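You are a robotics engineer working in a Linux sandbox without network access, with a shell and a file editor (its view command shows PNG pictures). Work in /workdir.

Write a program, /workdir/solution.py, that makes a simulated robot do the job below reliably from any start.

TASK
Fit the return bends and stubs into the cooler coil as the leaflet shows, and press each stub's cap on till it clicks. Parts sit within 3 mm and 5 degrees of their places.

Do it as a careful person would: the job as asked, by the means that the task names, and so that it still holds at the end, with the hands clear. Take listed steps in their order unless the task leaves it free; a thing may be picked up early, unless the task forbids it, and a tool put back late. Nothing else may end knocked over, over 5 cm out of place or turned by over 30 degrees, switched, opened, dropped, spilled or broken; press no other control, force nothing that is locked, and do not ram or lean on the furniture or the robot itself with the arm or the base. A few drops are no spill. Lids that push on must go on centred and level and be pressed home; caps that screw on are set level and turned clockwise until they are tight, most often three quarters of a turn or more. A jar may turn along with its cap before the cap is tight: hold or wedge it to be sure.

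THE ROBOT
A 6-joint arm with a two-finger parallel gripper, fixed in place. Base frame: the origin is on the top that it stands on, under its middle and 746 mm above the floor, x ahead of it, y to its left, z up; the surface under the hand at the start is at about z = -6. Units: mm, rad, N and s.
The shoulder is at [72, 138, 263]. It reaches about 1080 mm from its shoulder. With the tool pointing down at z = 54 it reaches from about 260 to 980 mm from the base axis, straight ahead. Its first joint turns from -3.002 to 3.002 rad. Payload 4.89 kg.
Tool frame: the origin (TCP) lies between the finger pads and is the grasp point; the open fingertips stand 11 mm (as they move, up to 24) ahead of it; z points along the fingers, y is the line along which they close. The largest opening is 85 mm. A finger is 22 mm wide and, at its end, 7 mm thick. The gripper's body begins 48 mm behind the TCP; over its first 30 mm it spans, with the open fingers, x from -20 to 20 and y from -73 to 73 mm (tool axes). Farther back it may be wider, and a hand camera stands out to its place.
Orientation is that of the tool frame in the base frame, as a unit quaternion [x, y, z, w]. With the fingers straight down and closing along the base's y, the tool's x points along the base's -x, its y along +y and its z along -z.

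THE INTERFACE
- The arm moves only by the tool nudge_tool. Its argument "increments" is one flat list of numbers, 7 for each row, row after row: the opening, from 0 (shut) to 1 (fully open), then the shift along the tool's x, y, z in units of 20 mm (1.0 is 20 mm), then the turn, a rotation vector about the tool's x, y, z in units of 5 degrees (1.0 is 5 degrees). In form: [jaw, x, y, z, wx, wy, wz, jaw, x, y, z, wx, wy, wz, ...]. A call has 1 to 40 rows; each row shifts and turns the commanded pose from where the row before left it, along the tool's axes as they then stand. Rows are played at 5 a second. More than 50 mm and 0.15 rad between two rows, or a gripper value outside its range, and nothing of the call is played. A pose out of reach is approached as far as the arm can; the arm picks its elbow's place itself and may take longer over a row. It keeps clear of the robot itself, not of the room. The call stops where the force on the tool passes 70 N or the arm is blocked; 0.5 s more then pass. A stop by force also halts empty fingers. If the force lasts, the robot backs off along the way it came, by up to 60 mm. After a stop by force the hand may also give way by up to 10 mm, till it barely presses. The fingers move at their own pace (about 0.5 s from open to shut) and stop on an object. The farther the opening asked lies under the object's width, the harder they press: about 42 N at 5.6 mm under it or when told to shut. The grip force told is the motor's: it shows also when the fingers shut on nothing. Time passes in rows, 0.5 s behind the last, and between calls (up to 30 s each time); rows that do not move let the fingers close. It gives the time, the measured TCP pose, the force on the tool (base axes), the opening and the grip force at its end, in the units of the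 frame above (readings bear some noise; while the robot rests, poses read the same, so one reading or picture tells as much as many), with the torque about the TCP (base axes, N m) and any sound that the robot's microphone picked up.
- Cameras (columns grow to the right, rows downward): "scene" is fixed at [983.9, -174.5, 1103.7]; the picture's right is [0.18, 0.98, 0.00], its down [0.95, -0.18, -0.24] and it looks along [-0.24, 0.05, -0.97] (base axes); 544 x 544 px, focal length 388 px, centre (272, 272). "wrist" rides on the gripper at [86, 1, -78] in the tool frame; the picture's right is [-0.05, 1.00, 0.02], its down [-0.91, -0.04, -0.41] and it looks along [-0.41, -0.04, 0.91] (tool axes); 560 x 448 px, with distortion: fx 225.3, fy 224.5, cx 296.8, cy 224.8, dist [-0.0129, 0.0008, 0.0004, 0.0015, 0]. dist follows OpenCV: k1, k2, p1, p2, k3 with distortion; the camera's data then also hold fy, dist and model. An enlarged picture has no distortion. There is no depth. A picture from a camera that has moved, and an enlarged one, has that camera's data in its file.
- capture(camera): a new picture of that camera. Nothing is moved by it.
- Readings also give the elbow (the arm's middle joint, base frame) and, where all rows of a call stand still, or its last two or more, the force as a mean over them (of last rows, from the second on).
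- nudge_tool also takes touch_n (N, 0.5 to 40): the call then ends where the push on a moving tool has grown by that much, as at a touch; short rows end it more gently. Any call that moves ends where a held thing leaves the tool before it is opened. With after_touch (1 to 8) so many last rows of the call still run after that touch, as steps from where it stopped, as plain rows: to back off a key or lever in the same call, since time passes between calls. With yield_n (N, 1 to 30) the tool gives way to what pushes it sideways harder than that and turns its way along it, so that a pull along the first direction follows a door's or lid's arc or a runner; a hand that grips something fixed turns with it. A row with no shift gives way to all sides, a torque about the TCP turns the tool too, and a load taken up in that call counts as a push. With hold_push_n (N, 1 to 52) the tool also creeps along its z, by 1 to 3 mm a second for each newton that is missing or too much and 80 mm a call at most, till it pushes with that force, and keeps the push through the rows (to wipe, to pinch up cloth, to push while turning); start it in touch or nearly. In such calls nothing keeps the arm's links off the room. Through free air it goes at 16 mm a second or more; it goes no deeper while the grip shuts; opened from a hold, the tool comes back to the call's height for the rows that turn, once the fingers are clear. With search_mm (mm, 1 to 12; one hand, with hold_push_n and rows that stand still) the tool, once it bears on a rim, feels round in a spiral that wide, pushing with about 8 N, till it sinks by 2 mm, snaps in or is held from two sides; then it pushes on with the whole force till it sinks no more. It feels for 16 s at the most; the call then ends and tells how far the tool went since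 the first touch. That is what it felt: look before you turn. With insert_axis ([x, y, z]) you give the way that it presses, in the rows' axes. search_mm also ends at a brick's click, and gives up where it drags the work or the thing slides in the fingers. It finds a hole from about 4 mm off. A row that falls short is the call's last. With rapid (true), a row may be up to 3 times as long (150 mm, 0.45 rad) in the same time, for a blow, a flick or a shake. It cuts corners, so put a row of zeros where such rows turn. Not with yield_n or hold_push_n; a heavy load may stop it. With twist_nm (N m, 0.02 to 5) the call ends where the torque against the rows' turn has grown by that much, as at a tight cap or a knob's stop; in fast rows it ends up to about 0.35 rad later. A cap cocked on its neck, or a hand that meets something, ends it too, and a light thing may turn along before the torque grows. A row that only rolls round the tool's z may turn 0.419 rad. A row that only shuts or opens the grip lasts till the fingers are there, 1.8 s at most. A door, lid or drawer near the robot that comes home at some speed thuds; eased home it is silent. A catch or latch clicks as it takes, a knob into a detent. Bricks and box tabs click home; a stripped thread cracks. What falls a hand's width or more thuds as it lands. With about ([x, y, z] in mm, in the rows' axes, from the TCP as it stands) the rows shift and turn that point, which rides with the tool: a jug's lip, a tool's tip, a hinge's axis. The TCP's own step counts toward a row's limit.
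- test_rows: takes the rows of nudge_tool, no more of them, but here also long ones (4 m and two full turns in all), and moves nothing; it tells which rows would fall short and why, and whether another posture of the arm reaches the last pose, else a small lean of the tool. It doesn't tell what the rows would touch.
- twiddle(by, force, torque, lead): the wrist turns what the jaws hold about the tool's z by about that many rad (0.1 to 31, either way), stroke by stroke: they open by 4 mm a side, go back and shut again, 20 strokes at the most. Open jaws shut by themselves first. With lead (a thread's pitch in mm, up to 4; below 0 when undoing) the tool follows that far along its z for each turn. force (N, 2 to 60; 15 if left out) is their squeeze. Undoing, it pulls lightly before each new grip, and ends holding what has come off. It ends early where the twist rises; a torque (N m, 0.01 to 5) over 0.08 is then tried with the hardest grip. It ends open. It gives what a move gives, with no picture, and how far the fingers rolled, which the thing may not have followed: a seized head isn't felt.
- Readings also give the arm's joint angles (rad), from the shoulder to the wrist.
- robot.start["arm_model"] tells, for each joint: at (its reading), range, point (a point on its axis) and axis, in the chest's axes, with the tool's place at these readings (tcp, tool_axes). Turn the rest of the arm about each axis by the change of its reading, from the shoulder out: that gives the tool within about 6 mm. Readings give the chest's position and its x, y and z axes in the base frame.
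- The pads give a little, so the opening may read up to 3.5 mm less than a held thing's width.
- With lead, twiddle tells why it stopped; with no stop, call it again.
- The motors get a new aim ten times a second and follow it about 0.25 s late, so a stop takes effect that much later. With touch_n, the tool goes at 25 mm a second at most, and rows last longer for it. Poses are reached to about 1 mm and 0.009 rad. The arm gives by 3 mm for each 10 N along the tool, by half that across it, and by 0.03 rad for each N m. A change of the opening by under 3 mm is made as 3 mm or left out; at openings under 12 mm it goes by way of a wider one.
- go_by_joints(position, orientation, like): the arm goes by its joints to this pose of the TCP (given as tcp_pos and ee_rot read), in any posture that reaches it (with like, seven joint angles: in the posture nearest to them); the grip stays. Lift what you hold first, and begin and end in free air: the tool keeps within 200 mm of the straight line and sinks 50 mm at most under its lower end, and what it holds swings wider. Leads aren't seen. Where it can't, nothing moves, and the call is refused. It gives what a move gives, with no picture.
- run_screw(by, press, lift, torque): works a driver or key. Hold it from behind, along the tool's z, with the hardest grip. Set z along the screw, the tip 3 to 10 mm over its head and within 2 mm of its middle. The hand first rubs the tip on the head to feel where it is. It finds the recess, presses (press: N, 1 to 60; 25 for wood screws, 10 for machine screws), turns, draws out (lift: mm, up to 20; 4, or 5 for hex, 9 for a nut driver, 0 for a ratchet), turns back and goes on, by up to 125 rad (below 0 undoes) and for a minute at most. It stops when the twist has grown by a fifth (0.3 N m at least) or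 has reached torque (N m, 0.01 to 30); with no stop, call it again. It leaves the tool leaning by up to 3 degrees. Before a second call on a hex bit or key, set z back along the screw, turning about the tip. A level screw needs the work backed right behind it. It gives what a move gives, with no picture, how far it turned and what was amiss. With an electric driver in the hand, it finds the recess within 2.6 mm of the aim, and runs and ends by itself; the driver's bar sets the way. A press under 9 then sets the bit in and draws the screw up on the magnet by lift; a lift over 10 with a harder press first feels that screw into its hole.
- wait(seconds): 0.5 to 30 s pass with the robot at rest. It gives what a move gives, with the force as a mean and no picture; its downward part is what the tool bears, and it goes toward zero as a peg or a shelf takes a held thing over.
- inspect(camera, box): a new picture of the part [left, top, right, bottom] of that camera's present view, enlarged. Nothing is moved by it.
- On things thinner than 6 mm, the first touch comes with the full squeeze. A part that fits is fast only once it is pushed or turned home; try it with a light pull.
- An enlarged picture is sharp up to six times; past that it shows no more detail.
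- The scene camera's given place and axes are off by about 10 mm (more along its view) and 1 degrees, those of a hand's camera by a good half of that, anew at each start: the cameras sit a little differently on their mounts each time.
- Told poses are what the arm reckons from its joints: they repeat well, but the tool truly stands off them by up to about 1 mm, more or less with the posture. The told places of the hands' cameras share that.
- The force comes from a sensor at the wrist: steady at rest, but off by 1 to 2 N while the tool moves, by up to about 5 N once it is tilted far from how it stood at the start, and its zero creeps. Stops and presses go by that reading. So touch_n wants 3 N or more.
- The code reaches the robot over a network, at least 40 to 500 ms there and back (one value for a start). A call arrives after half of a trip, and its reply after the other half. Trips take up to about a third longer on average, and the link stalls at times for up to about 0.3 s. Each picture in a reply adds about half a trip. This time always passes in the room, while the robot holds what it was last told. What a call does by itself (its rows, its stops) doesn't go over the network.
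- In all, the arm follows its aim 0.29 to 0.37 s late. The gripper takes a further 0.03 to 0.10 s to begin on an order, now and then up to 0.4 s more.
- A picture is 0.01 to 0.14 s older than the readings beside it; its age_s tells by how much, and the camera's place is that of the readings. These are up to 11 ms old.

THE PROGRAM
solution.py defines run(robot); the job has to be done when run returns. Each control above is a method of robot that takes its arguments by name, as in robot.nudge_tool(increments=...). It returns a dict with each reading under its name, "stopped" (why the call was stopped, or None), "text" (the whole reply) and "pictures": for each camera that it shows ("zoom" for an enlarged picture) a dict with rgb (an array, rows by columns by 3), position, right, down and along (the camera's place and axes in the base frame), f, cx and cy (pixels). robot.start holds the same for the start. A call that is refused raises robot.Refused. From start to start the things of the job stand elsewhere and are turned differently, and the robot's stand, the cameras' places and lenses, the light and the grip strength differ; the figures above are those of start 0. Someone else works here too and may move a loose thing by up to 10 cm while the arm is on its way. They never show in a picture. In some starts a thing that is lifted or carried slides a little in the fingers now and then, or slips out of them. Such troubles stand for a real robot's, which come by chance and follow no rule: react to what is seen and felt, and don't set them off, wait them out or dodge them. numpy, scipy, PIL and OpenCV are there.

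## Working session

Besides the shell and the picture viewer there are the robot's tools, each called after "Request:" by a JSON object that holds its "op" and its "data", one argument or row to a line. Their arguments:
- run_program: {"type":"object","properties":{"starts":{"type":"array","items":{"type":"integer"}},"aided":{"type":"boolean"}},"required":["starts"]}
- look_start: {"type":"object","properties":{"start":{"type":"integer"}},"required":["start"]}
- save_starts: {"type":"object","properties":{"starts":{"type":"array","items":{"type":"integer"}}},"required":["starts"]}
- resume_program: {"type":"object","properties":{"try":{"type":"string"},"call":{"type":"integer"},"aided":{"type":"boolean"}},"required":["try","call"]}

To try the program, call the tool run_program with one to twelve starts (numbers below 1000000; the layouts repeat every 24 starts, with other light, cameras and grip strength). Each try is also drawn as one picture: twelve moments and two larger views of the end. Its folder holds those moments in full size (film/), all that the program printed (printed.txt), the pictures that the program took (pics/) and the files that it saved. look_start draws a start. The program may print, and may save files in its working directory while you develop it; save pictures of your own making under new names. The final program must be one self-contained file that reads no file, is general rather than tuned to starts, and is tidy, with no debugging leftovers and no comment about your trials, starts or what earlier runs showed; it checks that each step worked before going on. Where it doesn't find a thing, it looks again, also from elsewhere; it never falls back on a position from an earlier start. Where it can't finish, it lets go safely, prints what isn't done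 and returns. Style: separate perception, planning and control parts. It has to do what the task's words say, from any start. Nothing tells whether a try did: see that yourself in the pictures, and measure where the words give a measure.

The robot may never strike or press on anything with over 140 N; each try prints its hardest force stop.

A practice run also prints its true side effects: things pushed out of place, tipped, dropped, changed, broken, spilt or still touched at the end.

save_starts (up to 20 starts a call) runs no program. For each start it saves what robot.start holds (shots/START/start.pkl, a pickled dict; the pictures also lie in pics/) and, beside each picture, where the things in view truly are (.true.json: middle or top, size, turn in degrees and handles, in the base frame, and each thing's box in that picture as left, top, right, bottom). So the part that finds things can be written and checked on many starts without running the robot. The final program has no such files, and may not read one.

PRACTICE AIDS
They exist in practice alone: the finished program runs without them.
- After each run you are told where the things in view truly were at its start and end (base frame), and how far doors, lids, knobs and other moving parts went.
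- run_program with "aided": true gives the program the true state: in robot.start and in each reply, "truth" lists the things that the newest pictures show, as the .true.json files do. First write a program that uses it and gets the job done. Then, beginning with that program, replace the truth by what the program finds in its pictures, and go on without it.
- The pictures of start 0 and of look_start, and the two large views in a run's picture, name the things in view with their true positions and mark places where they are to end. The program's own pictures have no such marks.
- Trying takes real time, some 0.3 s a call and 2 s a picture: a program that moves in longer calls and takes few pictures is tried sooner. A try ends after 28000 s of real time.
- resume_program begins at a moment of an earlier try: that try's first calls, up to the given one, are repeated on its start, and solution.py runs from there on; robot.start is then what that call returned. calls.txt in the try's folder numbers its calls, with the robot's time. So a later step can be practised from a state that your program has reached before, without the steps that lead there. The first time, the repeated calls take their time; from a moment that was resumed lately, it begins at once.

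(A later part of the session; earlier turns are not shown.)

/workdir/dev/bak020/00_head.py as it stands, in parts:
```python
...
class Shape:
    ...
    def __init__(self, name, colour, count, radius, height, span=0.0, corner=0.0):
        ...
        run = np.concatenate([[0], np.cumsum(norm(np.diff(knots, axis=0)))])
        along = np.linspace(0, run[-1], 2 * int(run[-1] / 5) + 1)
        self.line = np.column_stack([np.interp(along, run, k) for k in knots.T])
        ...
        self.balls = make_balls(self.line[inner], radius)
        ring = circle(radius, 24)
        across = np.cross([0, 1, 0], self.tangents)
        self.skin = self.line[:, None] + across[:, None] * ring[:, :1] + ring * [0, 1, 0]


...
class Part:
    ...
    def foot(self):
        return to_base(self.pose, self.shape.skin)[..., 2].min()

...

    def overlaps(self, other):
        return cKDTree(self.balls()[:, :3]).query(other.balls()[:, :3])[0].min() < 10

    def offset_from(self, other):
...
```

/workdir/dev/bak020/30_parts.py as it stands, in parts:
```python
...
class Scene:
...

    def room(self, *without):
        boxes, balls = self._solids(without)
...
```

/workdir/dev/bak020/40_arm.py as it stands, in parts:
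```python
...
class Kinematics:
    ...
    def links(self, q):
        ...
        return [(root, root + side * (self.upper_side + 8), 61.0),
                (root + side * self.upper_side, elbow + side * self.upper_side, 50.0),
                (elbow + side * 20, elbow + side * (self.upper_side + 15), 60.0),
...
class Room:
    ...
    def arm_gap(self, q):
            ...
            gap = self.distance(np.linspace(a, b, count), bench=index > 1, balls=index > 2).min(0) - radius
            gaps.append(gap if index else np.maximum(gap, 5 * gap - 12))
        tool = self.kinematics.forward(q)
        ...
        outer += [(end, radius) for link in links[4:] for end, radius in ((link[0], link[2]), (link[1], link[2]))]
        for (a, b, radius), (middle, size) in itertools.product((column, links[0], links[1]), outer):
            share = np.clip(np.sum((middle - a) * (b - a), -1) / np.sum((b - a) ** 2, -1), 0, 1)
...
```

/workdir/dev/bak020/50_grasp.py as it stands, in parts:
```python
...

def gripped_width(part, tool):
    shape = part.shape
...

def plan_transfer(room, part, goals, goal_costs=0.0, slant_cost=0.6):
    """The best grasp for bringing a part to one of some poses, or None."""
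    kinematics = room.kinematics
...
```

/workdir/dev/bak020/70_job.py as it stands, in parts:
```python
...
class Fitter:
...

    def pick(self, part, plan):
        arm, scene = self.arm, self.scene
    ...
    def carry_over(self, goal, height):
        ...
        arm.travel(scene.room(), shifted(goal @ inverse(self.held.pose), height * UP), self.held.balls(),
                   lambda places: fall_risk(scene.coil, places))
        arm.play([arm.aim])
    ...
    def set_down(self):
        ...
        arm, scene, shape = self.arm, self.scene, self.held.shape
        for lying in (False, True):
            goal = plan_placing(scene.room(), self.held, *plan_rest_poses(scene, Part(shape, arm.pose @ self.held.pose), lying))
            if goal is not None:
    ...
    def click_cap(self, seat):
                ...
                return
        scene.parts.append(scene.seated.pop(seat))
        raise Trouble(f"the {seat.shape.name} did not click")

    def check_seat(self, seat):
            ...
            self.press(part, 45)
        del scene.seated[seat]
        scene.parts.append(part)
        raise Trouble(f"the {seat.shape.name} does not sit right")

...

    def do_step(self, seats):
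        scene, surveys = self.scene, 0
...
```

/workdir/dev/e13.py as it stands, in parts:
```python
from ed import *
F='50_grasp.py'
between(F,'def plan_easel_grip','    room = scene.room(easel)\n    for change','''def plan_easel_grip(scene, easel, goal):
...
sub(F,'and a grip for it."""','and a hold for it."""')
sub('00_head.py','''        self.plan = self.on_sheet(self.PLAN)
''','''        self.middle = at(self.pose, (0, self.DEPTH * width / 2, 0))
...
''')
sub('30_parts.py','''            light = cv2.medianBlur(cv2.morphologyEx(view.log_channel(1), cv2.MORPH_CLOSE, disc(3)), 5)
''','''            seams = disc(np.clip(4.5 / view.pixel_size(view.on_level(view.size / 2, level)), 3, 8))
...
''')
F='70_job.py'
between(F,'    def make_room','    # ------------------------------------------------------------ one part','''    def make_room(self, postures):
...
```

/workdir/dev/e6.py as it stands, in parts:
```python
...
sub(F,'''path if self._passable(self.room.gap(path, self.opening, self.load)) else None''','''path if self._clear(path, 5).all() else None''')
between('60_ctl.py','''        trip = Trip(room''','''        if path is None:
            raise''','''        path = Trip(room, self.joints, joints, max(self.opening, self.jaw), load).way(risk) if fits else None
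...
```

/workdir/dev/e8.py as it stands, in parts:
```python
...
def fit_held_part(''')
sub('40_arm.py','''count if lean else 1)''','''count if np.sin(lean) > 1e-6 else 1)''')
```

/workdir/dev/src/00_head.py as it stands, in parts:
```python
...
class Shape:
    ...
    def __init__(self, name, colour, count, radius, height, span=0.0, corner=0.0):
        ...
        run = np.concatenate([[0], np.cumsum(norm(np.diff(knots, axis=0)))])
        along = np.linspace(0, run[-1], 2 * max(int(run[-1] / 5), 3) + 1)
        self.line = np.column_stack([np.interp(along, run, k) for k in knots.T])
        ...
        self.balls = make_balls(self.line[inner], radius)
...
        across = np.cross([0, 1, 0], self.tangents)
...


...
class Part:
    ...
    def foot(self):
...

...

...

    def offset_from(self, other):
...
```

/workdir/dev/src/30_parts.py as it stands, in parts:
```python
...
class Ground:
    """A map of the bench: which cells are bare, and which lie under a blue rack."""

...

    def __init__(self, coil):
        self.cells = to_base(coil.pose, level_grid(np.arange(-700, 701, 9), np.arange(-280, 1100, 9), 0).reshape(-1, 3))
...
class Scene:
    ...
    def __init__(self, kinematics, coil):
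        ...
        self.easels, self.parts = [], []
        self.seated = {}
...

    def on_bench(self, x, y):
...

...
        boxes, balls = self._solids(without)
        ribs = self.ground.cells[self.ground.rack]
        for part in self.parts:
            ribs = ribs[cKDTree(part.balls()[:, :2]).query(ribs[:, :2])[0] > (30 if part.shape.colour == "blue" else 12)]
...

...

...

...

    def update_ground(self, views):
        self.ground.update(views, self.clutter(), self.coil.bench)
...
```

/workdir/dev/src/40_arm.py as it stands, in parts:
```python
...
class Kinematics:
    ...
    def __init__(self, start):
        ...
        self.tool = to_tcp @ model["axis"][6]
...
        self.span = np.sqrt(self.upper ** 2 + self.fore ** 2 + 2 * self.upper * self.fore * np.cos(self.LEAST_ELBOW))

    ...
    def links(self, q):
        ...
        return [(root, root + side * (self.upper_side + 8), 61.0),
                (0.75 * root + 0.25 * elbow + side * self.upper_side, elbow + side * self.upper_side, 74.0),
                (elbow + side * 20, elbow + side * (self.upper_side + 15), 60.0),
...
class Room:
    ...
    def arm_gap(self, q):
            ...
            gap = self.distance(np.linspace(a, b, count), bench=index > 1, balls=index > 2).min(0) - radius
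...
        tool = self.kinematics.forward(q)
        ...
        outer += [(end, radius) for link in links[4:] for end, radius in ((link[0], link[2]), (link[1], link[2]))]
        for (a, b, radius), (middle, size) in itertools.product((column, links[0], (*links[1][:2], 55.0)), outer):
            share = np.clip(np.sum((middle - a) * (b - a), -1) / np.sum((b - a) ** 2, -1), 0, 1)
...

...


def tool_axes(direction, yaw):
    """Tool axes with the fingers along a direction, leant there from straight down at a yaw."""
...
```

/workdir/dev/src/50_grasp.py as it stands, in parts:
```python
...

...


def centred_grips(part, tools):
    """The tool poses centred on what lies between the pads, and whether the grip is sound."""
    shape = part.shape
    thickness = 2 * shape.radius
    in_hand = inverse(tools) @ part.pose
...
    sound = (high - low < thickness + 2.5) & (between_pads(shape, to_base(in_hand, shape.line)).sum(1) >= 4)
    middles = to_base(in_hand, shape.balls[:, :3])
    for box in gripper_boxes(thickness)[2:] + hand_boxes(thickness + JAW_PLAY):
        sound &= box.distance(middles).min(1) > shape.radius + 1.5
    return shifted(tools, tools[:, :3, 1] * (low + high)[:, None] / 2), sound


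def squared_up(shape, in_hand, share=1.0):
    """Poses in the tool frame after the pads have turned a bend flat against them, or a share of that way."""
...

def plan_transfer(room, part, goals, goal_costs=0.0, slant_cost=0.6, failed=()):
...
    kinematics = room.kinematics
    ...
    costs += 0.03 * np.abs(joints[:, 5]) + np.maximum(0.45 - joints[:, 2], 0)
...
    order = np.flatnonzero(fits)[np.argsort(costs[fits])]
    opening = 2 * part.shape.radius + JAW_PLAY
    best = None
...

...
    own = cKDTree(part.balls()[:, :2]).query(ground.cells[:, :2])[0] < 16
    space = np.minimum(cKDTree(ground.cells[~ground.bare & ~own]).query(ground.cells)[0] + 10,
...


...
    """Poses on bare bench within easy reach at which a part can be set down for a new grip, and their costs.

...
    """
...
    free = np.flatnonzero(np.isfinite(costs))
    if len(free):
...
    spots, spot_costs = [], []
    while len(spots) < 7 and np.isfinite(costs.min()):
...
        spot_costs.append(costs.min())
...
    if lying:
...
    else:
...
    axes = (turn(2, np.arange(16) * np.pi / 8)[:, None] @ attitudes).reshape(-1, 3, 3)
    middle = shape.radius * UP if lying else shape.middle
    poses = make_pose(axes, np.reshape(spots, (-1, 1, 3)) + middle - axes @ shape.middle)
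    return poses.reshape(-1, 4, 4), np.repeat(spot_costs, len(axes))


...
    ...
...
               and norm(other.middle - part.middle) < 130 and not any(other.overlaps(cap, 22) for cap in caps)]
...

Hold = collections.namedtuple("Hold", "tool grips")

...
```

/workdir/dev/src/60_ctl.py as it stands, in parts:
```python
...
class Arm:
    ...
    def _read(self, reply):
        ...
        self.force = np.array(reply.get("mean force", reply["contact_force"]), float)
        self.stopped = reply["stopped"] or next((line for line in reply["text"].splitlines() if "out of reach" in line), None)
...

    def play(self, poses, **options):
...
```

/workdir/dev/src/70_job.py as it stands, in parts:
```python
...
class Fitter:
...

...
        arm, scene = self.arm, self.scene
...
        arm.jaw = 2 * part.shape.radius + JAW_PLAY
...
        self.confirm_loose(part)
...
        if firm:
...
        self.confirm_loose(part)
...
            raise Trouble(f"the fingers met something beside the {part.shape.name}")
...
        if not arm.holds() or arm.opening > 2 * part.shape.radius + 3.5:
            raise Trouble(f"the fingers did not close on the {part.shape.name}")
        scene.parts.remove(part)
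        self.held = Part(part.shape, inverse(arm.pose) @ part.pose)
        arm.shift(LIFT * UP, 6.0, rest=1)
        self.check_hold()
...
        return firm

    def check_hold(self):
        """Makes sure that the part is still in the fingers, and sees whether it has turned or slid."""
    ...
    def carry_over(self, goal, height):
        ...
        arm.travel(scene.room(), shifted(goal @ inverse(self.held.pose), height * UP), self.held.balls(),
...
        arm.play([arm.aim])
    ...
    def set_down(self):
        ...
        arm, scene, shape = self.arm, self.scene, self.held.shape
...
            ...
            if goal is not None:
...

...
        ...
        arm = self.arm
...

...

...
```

```bash
cd /workdir && mkdir -p dev/bak020 && cp dev/src/*.py dev/bak020/ && cd dev && cat ed.py && cat > e14.py <<'E'
from ed import *
H,P,A,G,C,J=['00_head.py','30_parts.py','40_arm.py','50_grasp.py','60_ctl.py','70_job.py']
sub(H,"2 * int(run[-1] / 5) + 1","2 * max(int(run[-1] / 5), 3) + 1")
sub(H,"""        ring = circle(radius, 24)
        across = np.cross([0, 1, 0], self.tangents)
        self.skin = self.line[:, None] + across[:, None] * ring[:, :1] + ring * [0, 1, 0]
""","""        rings = self.radii[:, None, None] * circle(1.0, 24)
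        across = np.cross([0, 1, 0], self.tangents)
        self.skin = (self.line[:, None] + across[:, None] * rings[..., :1] + rings * [0, 1, 0]).reshape(-1, 3)
""")
sub(H,"to_base(self.pose, self.shape.skin)[..., 2].min()","to_base(self.pose, self.shape.skin)[:, 2].min()")
# scene
sub(P,'''lie under a blue rack."""

''','''lie under a blue rack."""

    RACK_HEIGHT = 18.0

''')
sub(P,"""        self.seated = {}
""","""        self.seated = {}
        self.failed_picks = []
""")
between(P,"    def room(self, *without):","    def update_ground",'''    def room(self, *without, rack_height=Ground.RACK_HEIGHT):
        """The racks count as solid up to some height."""
        boxes, balls = self._solids(without)
        ribs = self.ground.cells[self.ground.rack]
        for part in self.parts:
            ribs = ribs[cKDTree(part.balls()[:, :2]).query(ribs[:, :2])[0] > (30 if part.shape.colour == "blue" else 12)]
        return Room(self.kinematics, self.coil.bench, boxes, [*balls, make_balls(ribs + (rack_height - 8) * UP, 8.0)])

    def on_coil(self, part):
        return part.middle[2] > self.coil.plate

    def failures(self, part):
        """The grasps that have failed where a part lies."""
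        return [pick for pick in self.failed_picks if norm(part.balls()[:, :3] - pick[:3, 3]).min() < 32]

''')
# arm
sub(A,"(root + side * self.upper_side, elbow + side * self.upper_side, 50.0)","(0.75 * root + 0.25 * elbow + side * self.upper_side, elbow + side * self.upper_side, 74.0)")
sub(A,"gaps.append(gap if index else np.maximum(gap, 5 * gap - 12))","gaps.append(gap - self.kinematics.padding if index else np.maximum(gap, 5 * gap - 12))")
sub(A,"itertools.product((column, links[0], links[1]), outer)","itertools.product((column, links[0], (*links[1][:2], 55.0)), outer)")
sub(A,"""        self.span = np.sqrt(self.upper""","""        self.padding = 0.0
        self.span = np.sqrt(self.upper""")
between(A,"def fall_risk","def tool_axes",'''def fall_risk(scene, places):
    """How bad a fall from these places would be: the bench ends close before the coil; coil and racks are cramped."""
    local = to_local(scene.coil.pose, places)
    scatter = 30 + 0.6 * (places[:, 2] - scene.coil.bench)
    over_coil = ramp(box_distance(local[:, :2], (127, 105)), 45, 0)
    over_rack = ramp(cKDTree(scene.ground.cells[scene.ground.rack, :2]).query(places[:, :2])[0], 45, 10)
    return 0.06 + np.exp(-(local[:, 1] + 150) / scatter) + (0.12 + 0.04 * len(scene.seated)) * over_coil + 0.08 * over_rack


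''')
# grasps
between(G,"def gripped_width","def squared_up",'''def gripped_range(part, tools):
    """From where to where the part fills the gap between the pads."""
    skin = to_base(inverse(tools) @ part.pose, part.shape.skin)
    across = np.where(between_pads(part.shape, skin), skin[..., 1], 0)
    return across.min(-1), across.max(-1)


def centred_grips(part, tools):
    """The tool poses centred on what lies between the pads, and whether the grip is sound."""
    shape = part.shape
    thickness = 2 * shape.radius
    in_hand = inverse(tools) @ part.pose
    low, high = gripped_range(part, tools)
    sound = (high - low < thickness + 2.5) & (between_pads(shape, to_base(in_hand, shape.line)).sum(1) >= 4)
    middles = to_base(in_hand, shape.balls[:, :3])
    for box in gripper_boxes(thickness)[2:] + hand_boxes(thickness + JAW_PLAY):
        sound &= box.distance(middles).min(1) > shape.radius + 1.5
    return shifted(tools, tools[:, :3, 1] * (low + high)[:, None] / 2), sound


''')
sub(G,'''slant_cost=0.6):
    """The best grasp for bringing a part to one of some poses, or None."""''','''slant_cost=0.6, failed=()):
    """The best grasp for bringing a part to one of some poses, unlike those that have failed; or None."""''')
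sub(G,"""    order = np.flatnonzero(fits)[np.argsort(costs[fits])]
    opening = 2 * part""","""    for pick in failed:
        costs += ramp(norm(picks[:, :3, 3] - pick[:3, 3]), 30, 5) * ramp(np.abs(picks[:, :3, 1] @ pick[:3, 1]), 0.6, 1)
    order = np.flatnonzero(fits)[np.argsort(costs[fits])]
    opening = 2 * part""")
between(G,"def plan_rest_poses","Hold = collections",'''def free_space(scene, part):
    """For each cell of the bench, how much room a part would have round it there."""
    ground = scene.ground
    own = cKDTree(part.balls()[:, :2]).query(ground.cells[:, :2])[0] < 16
    space = np.minimum(cKDTree(ground.cells[~ground.bare & ~own]).query(ground.cells)[0] + 10,
                       scene.room(part).distance(ground.cells + 45 * UP, bench=False))
    return space * (ground.bare & (to_local(scene.coil.pose, ground.cells)[:, 1] < 430))


def plan_rest_poses(scene, part, roll=0.0):
    """Poses on bare bench within easy reach at which a part can be set down for a new grip, and their costs.

    roll is 0 for standing, pi / 2 for lying and pi for upside down.
    """
    cells, shape, space = scene.ground.cells, part.shape, free_space(scene, part)
    lying = np.sin(roll) > 0.5
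    reach = norm((cells - scene.kinematics.shoulder)[:, :2])
    costs = np.maximum(110 - space, 0) / 80 + np.maximum(np.abs(reach - 590) - 170, 0) / 150 + norm(cells - part.middle) / 2000
    costs[space < 32 + max(shape.span, lying * shape.height) / 2] = np.inf
    free = np.flatnonzero(np.isfinite(costs))
    if len(free):
        joints = scene.kinematics.aim(cells[free] + 60 * UP, np.tile(-UP, (len(free), 1)), 0.0)[0]
        costs[free] += 2 * ramp(scene.room(part).arm_gap(joints), 40, 10)
    spots, spot_costs = [], []
    while len(spots) < 7 and np.isfinite(costs.min()):
        spots.append(cells[costs.argmin()])
        spot_costs.append(costs.min())
        costs[norm(cells - spots[-1]) < 90] = np.inf
    if lying:
        attitudes = turn(0, roll) @ turn(2, np.arange(0, 2 * np.pi, np.pi if shape.span else np.pi / 4))
    else:
        attitudes = turn(0, [roll] if shape.span or shape.is_cap else [0, np.pi])
    axes = (turn(2, np.arange(16) * np.pi / 8)[:, None] @ attitudes).reshape(-1, 3, 3)
    middle = shape.radius * UP if lying else shape.middle
    poses = make_pose(axes, np.reshape(spots, (-1, 1, 3)) + middle - axes @ shape.middle)
    return poses.reshape(-1, 4, 4), np.repeat(spot_costs, len(axes))


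def plan_lifting(scene, part, *without):
    """A grasp that only gets a part out of where it lies, as little deep in a rack as can be; or None."""
    plans = [plan_transfer(scene.room(part, *without, rack_height=Ground.RACK_HEIGHT - depth), part, part.pose[None],
                           depth / 8, 0.0, scene.failures(part)) for depth in (0, 5, 10, 16)]
    return min(filter(None, plans), key=lambda plan: plan.cost, default=None)


def plan_move(scene, part, goals):
    """A grasp (or None), and whether it brings the part to one of the goals rather than to a better place on the bench."""
    room, failed = scene.room(part), scene.failures(part)
    direct = staged = None
    if len(failed) < 2:
        direct = plan_transfer(room, part, goals, slant_cost=3.0, failed=failed) if len(goals) else None
        if not direct or direct.cost > 1.3:
            roll = np.pi / 2 * (part.shape.is_cap and part.tilt > 2.2)
            staged = plan_transfer(room, part, *plan_rest_poses(scene, part, roll), failed=failed)
    DBG("plan", part.shape.name, part.middle.astype(int), *[p and "%.1f/%d" % (p.cost, np.degrees(angle_between(p.pick[:3, 2], -UP))) for p in (direct, staged)])
    if direct and not (staged and staged.cost < direct.cost + 0.3):
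        return direct, True
    return staged or plan_lifting(scene, part), False


def plan_clearing(scene, part):
    """The parts, loose or fitted, that have to be taken away before a part can be grasped."""
    caps = [seat for seat in scene.seated if seat.shape.is_cap]
    movable = [other for other in (*scene.parts, *scene.seated.values()) if other is not part
               and norm(other.middle - part.middle) < 130 and not any(map(other.overlaps, caps))]
    if not movable or not plan_lifting(scene, part, *movable):
        return []
    for other in sorted(movable, key=lambda other: -norm(other.middle - part.middle)):
        rest = [one for one in movable if one is not other]
        if plan_transfer(scene.room(part, *rest, rack_height=2), part, part.pose[None]):
            movable = rest
    return movable


def plan_touch(room, point, most_lean, shift=np.zeros(3)):
    """A pose that puts the shut fingertips on a point from above and leaves room for a shift, or None."""
    axes = tool_axes(cone(np.linspace(0, most_lean, 5), 8)[:, None], np.arange(16)[None] * np.pi / 8).reshape(-1, 3, 3)
    lowest = np.clip(-35 * axes[:, 2], (-9, -5, fingertip(0.0)), (9, 5, fingertip(0.0)))
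    tools = make_pose(axes, point - np.einsum("nij,nj->ni", axes, lowest))
    costs = 5 * angle_between(axes[..., 2], -UP) + 0.05 * np.abs(room.kinematics.solve(tools)[0][:, 5])
    costs += np.max([crampedness(room, shifted(tools, share * shift), 0.0) for share in np.linspace(0, 1, 5)], 0)
    return tools[costs.argmin()] if np.isfinite(costs.min()) else None


def plan_drag(scene, part):
    """A touch on a part's top, and a level shift that slides it into the open; or None. A lying stub goes lengthwise."""
    balls, bench = part.balls(), scene.coil.bench
    room = scene.room(part, rack_height=-2 if part.foot > bench + 3 else Ground.RACK_HEIGHT)
    rolls = not part.shape.span and not part.shape.is_cap and abs(part.pose[2, 2]) < 0.5
    ways = np.outer([1, -1], unit(part.pose[:3, 2] * [1, 1, 0])) if rolls else circle(1.0, 16)
    shifts = np.vstack([ways * length for length in range(30, 241, 30)])
    gaps = np.min([room.distance(balls[:, :3] + share * shifts[:, None], bench=False) for share in np.linspace(0, 1, 16)], (0, 2))
    space = free_space(scene, part)[cKDTree(scene.ground.cells).query(part.middle + shifts)[1]]
    good = (space > 25) & (gaps > min(room.distance(balls[:, :3], bench=False).min(), part.shape.radius) - 4)
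    top = balls[np.argmax(balls[:, 2] - 0.1 * norm(balls[:, :3] - part.middle)), :3] + part.shape.radius * UP
    for shift in shifts[good][np.argsort((norm(shifts) / 4 - np.minimum(space, 70))[good])][:8]:
        tool = plan_touch(room, top, 0.8, shift)
        if tool is not None:
            return tool, shift
    return None


''')
sub(C,"""if "out of reach" in line), None)
""","""if "out of reach" in line), None)
        if "arm on something" in (self.stopped or ""):
            self.kinematics.padding = min(self.kinematics.padding + 8, 16)
""")
# job
between(J,"    def pick(self, part, plan):","    def check_hold",'''    def pick(self, part, tool):
        """Takes a part; tells whether the grip is as planned, and not just a pinch from where the fingers met something."""
        arm, scene = self.arm, self.scene
        scene.failed_picks.append(tool)
        arm.jaw = 2 * part.shape.radius + JAW_PLAY
        arm.travel(scene.room(), backed(tool, APPROACH))
        arm.settle(backed(tool, APPROACH), 0.8)
        self.confirm_loose(part)
        firm = arm.shift(APPROACH * tool[:3, 2], 5.0, touch_n=6) or norm(arm.pose[:3, 3] - tool[:3, 3]) < 2
        if firm:
            arm.settle(tool, 0.6)
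        self.confirm_loose(part)
        width = np.ptp(gripped_range(part, arm.pose))
        if not firm: DBG("pinch", width, arm.pose[:3, 3] - tool[:3, 3])
        if width < 1.3 * part.shape.radius:
            raise Trouble(f"the fingers met something beside the {part.shape.name}")
        arm.grip(width - self.SQUEEZE)
        if not arm.holds() or arm.opening > 2 * part.shape.radius + 3.5:
            raise Trouble(f"the fingers did not close on the {part.shape.name}")
        scene.parts.remove(part)
        self.held = Part(part.shape, inverse(arm.pose) @ part.pose)
        arm.shift(LIFT * UP, 6.0, rest=1)
        self.check_hold()
        scene.failed_picks.pop()
        return firm

''')
sub(J,"lambda places: fall_risk(scene.coil, places))","functools.partial(fall_risk, scene))")
sub(J,"for lying in (False, True):","for roll in (0, np.pi / 2, np.pi):")
sub(J,"arm.pose @ self.held.pose), lying))","arm.pose @ self.held.pose), roll))")
between(J,"    def press(self, part, force):","    def click_cap",'''    def touch(self, tool):
        """Lowers the shut fingertips till they touch about at a pose; gives the upward force felt just before."""
        arm = self.arm
        arm.jaw = 0.0
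        arm.travel(self.scene.room(), shifted(tool, 20 * UP))
        arm.settle(shifted(tool, 20 * UP), 0.6)
        resting = arm.force[2]
        arm.shift(-30 * UP, 2.0, touch_n=5)
        return resting

    def press(self, part, force):
        """Presses on a part's top with the shut fingertips, till it clicks or the force is reached."""
        arm = self.arm
        tool = plan_touch(self.scene.room(part), part.top, 0.25)
        if tool is None:
            raise Trouble(f"the {part.shape.name} can't be pressed")
        resting = self.touch(tool)
        for _ in range(14):
            if arm.clicked() or arm.force[2] - resting > force:
                break
            arm.shift(-2 * UP, 1.0)
        DBG("pressed", arm.pose[:3, 3] - tool[:3, 3], arm.force, arm.heard)
        arm.line(shifted(tool, 30 * UP), 6.0)
        return arm.clicked()

    def drag(self, part):
        """Slides a part into the open with the fingertips on its top."""
        arm = self.arm
        plan = None if self.scene.on_coil(part) else plan_drag(self.scene, part)
        if plan is None:
            raise Trouble(f"the {part.shape.name} is out of reach")
        tool, shift = plan
        self.touch(tool)
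        arm.shift(-1.5 * UP, rest=2)
        DBG("drag", shift, arm.force, arm.pose[:3, 3] - tool[:3, 3])
        arm.shift(shift, 4.0, touch_n=12)
        arm.shift(30 * UP, 5.0)
        self.lookout.rescan(arm.pose[:3, 3])

''')
between(J,"    def free_part(self, part):","    def free_hand",'''    def free_part(self, part):
        """Clears the way to a part that can't be taken: moves an easel or other parts aside, else drags it out."""
        scene = self.scene
        plan = plan_transfer(scene.room(part, *scene.easels), part, part.pose[None])
        if plan and self.make_room(scene.kinematics.solve(np.array([plan.pick, backed(plan.pick, APPROACH)]))[0]):
            return
        others = plan_clearing(scene, part)
        DBG("clearing", [(other.shape.name, other.middle.astype(int)) for other in others])
        while others:
            other = next((other for other in others if plan_lifting(scene, other)), None)
            if other is None:
                break
            others.remove(other)
            scene.unseat(other)
            self.move_part(other, [])
            if not others:
                return self.move_part(part, []) if scene.on_coil(part) else None
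        self.drag(part)

    def move_part(self, known, seats):
        """Takes a loose part to one of some seats, or a stage of the way there."""
        scene, lookout = self.scene, self.lookout
        part, wide = lookout.examine(known, fit_cap if known.shape.is_cap else fit_part)
        scene.parts = [other for other in scene.parts if other.shape is not known.shape or other.offset_from(known) > 6]
        if part.match < self.GOOD_MATCH:
            raise Trouble(f"the {part.shape.name} is not where it was")
        scene.parts.append(part)
        scene.update_ground(wide)
        missed = scene.missed_parts(wide)
        if missed:
            return lookout.rescan(missed[0].middle)
        if len(scene.failures(part)) % 3 == 2 and len(scene.failures(part)) > 2:
            scene.failed_picks.append(make_pose(TOOL_DOWN, part.balls()[0, :3]))
            return self.drag(part)
        seats = [seat for seat in seats if not any(seat.overlaps(other, 15) for other in scene.parts if other is not part)]
        goals = np.reshape([equal_poses(part.shape, seat.pose) for seat in seats], (-1, 4, 4))
        plan, direct = plan_move(scene, part, goals)
        if plan is None:
            return self.free_part(part)
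        firm = self.pick(part, plan.pick)
        goal = plan_placing(scene.room(), self.held, goals) if direct and firm else None
        if goal is None:
            return self.set_down()
        self.insert(goal)
        seat = min(seats, key=Part(part.shape, goal).offset_from)
        self.check_seat(seat)
        if seat.shape.is_cap:
            self.click_cap(seat)

    # ------------------------------------------------------------ the whole job

    def next_part(self, seats):
        """The loose part to take next: one on the coil, else a sure one that has given no trouble, the farthest first."""
        def rank(part):
            troubles = sum(norm(place - part.middle) < 25 for place in self.setbacks)
            return troubles - 2.5 * self.scene.on_coil(part) + 4 * max(0.75 - part.match, 0) - norm(part.middle[:2]) / 2000

        return min((p for p in self.scene.parts if any(p.shape is seat.shape for seat in seats)), key=rank, default=None)

''')
sub(H,'''    def overlaps(self, other):
        return cKDTree(self.balls()[:, :3]).query(other.balls()[:, :3])[0].min() < 10
''','''    def overlaps(self, other, within=10.0):
        return cKDTree(self.balls()[:, :3]).query(other.balls()[:, :3])[0].min() < within
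''')
sub(P,'''    def on_coil(self, part):''','''    def unseat(self, part):
        """Counts a part as loose from now on."""
        self.seated = {seat: other for seat, other in self.seated.items() if other is not part}
        self.parts += [part] * (part not in self.parts)

    def on_coil(self, part):''')
sub(J,"""        scene.parts.append(scene.seated.pop(seat))
""","""        scene.unseat(scene.seated[seat])
""")
sub(J,"""        del scene.seated[seat]
        scene.parts.append(part)
""","""        scene.unseat(part)
""")
sub(G,"not any(map(other.overlaps, caps))]","not any(other.overlaps(cap, 22) for cap in caps)]")
between(J,"    def do_step(self, seats):","    def recheck",'''    def open_seats(self, step):
        """The empty seats of a step; a cap's only once its stub is in."""
        seated = self.scene.seated
        return [seat for seat in self.steps[step] if seat not in seated
                and (not seat.shape.is_cap or any(seat.overlaps(other, 22) for other in seated))]

    def try_seats(self, seats):
        """Makes one attempt to fill one of some seats; tells whether there was a part for it."""
        part = self.next_part(seats)
        if part is None:
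            self.lookout.survey()
            return False
        try:
            self.move_part(part, [seat for seat in seats if seat.shape is part.shape])
        except Trouble as trouble:
            print(f"Looking again: {trouble}.")
            place = self.arm.pose[:3, 3] if self.held else part.middle
            self.setbacks.append(part.middle)
            self.free_hand()
            self.lookout.rescan(place)
        return True

''')
between(J,"    def fit_parts(self):","    def run(self):",'''    def fit_parts(self):
        """Works on the first step that has empty seats, for as long as it has attempts left."""
        self.prepare()
        attempts = [4 * len(seats) + 20 for seats in self.steps]
        checked = False
        while True:
            step = next((step for step, left in enumerate(attempts) if left > 0 and self.open_seats(step)), None)
            if step is not None:
                attempts[step] -= 1 if self.try_seats(self.open_seats(step)) else 7
            elif checked:
                return
            else:
                self.recheck()
            checked = step is None

''')
E
python e14.py && grep -n "skin" src/*.py
```

```text
def sub(f, a, b):
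    p='/workdir/dev/src/'+f; s=open(p).read()
    assert s.count(a)==1, (f, s.count(a), a[:80])
    open(p,'w').write(s.replace(a,b))
def between(f, a, z, b):
    """replace from the start of a up to (not including) z"""
    p='/workdir/dev/src/'+f; s=open(p).read()
    assert s.count(a)==1, (f, s.count(a), a[:80])
    i=s.index(a); j=s.index(z,i+1) if z else len(s)
    open(p,'w').write(s[:i]+b+s[j:])
src/00_head.py:260:        self.skin = (self.line[:, None] + across[:, None] * rings[..., :1] + rings * [0, 1, 0]).reshape(-1, 3)
src/00_head.py:293:        return to_base(self.pose, self.shape.skin)[:, 2].min()
src/30_parts.py:221:        yield make_pose(turn(2, np.arange(turns) * np.pi / 18) @ axes, -(shape.skin @ axes[2]).min() * UP)
src/50_grasp.py:47:    skin = to_base(inverse(tools) @ part.pose, part.shape.skin)
src/50_grasp.py:48:    across = np.where(between_pads(part.shape, skin), skin[..., 1], 0)
```

```bash
cd /workdir/dev && cat > e15.py <<'E'
from ed import *
H,P,A,G,C,J=['00_head.py','30_parts.py','40_arm.py','50_grasp.py','60_ctl.py','70_job.py']
between(P,"    def unseat(self, part):","    def on_coil",'''    def count_as_loose(self, part):
        self.seated = {seat: other for seat, other in self.seated.items() if other is not part}
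        self.parts = [other for other in self.parts if other.shape is not part.shape or other.offset_from(part) > 6] + [part]

''')
sub(J,"scene.unseat(scene.seated[seat])","scene.count_as_loose(scene.seated[seat])")
sub(J,"scene.unseat(part)","scene.count_as_loose(part)")
sub(J,"            scene.unseat(other)\n","")
sub(J,"""        part, wide = lookout.examine(known, fit_cap if known.shape.is_cap else fit_part)
        scene.parts = [other for other in scene.parts if other.shape is not known.shape or other.offset_from(known) > 6]
""","""        scene.count_as_loose(known)
        part, wide = lookout.examine(known, fit_cap if known.shape.is_cap else fit_part)
        scene.parts.remove(known)
""")
between(J,"        if len(scene.failures(part)) % 3","        firm = self.pick",'''        if len(scene.failures(part)) > 3:
            scene.failed_picks.clear()
            return self.drag(part)
        free = [seat for seat in seats if not any(seat.overlaps(other, 15) for other in scene.parts if other is not part)]
        goals = np.reshape([equal_poses(part.shape, seat.pose) for seat in free or seats], (-1, 4, 4))
        plan, direct = plan_move(scene, part, goals)
        if plan is None:
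            return self.free_part(part) if seats else self.drag(part)
''')
sub(J,"any(seat.overlaps(other, 22) for other in seated)","any(map(seat.overlaps, seated))")
sub(G,"not any(other.overlaps(cap, 22) for cap in caps)]","not any(map(other.overlaps, caps))]")
E
python e15.py && cat > t14.py <<'E'
import sys,time; sys.path.insert(0,'/workdir/dev')
from t3 import *
import _all
_all.DBG=lambda *a:print('  ',*a)
def S(n):
    sc,p,goals,out,m,post=pickle.load(open(f'/workdir/dev/snap_{n}.pkl','rb'))
    if not hasattr(sc,'failed_picks'):
        sc.failed_picks=[]; sc.kinematics.padding=0
        for a,b in zip(sc.kit.shapes,Kit(sc.coil.scale).shapes): a.__dict__.update(b.__dict__)
    return sc,p,goals,out,m,post
def show(sc,p,pl):
    if pl is None: return None
    t=pl.pick; return 'cost %.2f lean %d tipH %.1f at %s'%(pl.cost,np.degrees(angle_between(t[:3,2],-UP)),sc.room().hand_height(t[None],28)[0],to_local(p.pose,at(t,(0,0,20))[None])[0].round())
if __name__=='__main__':
  for n in sys.argv[1:]:
    sc,p,goals,out,m,post=S(n); t0=time.time(); print(n)
    pl,d=plan_move(sc,p,goals); print('  ->',show(sc,p,pl),d,round(time.time()-t0,1))
    if pl is None:
        q=plan_transfer(sc.room(p,*sc.easels),p,p.pose[None])
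        if q:
            Q=sc.kinematics.solve(np.array([q.pick,backed(q.pick,45)]))[0]; print('  easel gaps',[Room(sc.kinematics,-np.inf,e.boxes()).gap(Q,30.).min() for e in sc.easels])
        print('  clear',[(o.shape.name,o.middle) for o in plan_clearing(sc,p)])
    t0=time.time(); d=plan_drag(sc,p); print('  drag',d and (d[0][:3,2],d[1]),round(time.time()-t0,1))
E
python t14.py 020_start8_750 020_start8_608 020_start15_124 020_start17_491 020_start17_517 020_start13_402 020_start13_840 020_start13_919
```

```text
020_start8_750
   plan blue cap [ 329 -525    5] 0.3/7 None
  -> cost 0.29 lean 7 tipH 1.4 at [0. 0. 8.] True 0.2
  drag (array([-0.  , -0.2 , -0.98]), array([ 0., 60.,  0.])) 0.9
020_start8_608
   plan red cap [ 400 -528    6] 0.6/15 None
  -> cost 0.59 lean 15 tipH 2.0 at [-0. -1. 10.] True 0.5
  drag (array([-0.  , -0.2 , -0.98]), array([42.43, 42.43,  0.  ])) 0.8
020_start15_124
   plan long bend [1108   28   17] None None
  -> None False 1.8
  easel gaps [np.float64(-57.60388074327935), np.float64(60.0)]
  clear []
  drag None 0.4
020_start17_491
   plan short bend [ 716 -173    7] None None
  -> cost 2.02 lean 15 tipH 15.2 at [-23.  -1.  11.] False 21.5
  drag (array([ 0.,  0., -1.]), array([-34.44, -83.15,   0.  ])) 1.3
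020_start17_517
   plan short bend [ 714 -174    6] None None
  -> cost 2.28 lean 7 tipH 16.3 at [-23.  -1.  11.] False 19.4
  drag (array([ 0.,  0., -1.]), array([-34.44, -83.15,   0.  ])) 1.3
020_start13_402
   plan short bend [ 531 -317   16] None None
  -> cost 2.52 lean 30 tipH 13.0 at [ 0.  0. 43.] False 18.4
  drag (array([ 0.,  0., -1.]), array([-138.58,   57.4 ,    0.  ])) 1.4
020_start13_840
   plan long stub [890  32   6] None None
  -> cost 2.81 lean 0 tipH 7.7 at [-0. -1. 76.] False 8.3
  drag (array([ 0.39,  0.  , -0.92]), array([116.5 , 174.72,   0.  ])) 0.7
020_start13_919
   plan long stub [889  27   7] None None
  -> cost 2.72 lean 0 tipH 8.2 at [ 0. -1. 76.] False 8.8
  drag (array([ 0.39,  0.  , -0.92]), array([115.64, 175.29,   0.  ])) 0.7
```

```bash
cd /workdir && ./build.sh && python -m pyflakes solution.py 2>/dev/null | head; cat pr.sh
```

```text
#!/bin/bash
for d in $(ls -dv /workdir/runs/$1*); do echo "== $(basename $d)"; grep -v '^ *$' $d/dbg.txt | grep -Ev ' (0\.[0-9]|1\.[0-3])/[0-9]+ None| feel | way _| felt .*, -?[01]\.[0-9]*\]|heard: snap|easel 0\.[5-9]|easel (gripped|lifted|set)|calibrated.* 0\.[0-3][0-9]*$|(survey|rescan).*\[3, 6, 1, 1, 1, 1\]$|confirm 0\.[6-9]|^cpu|on its way \(stopped in row [0-9]*: the held' | sed 's/; the commanded pose is now the measured one//' | cut -c1-150 | head -${2:-30}; done
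```

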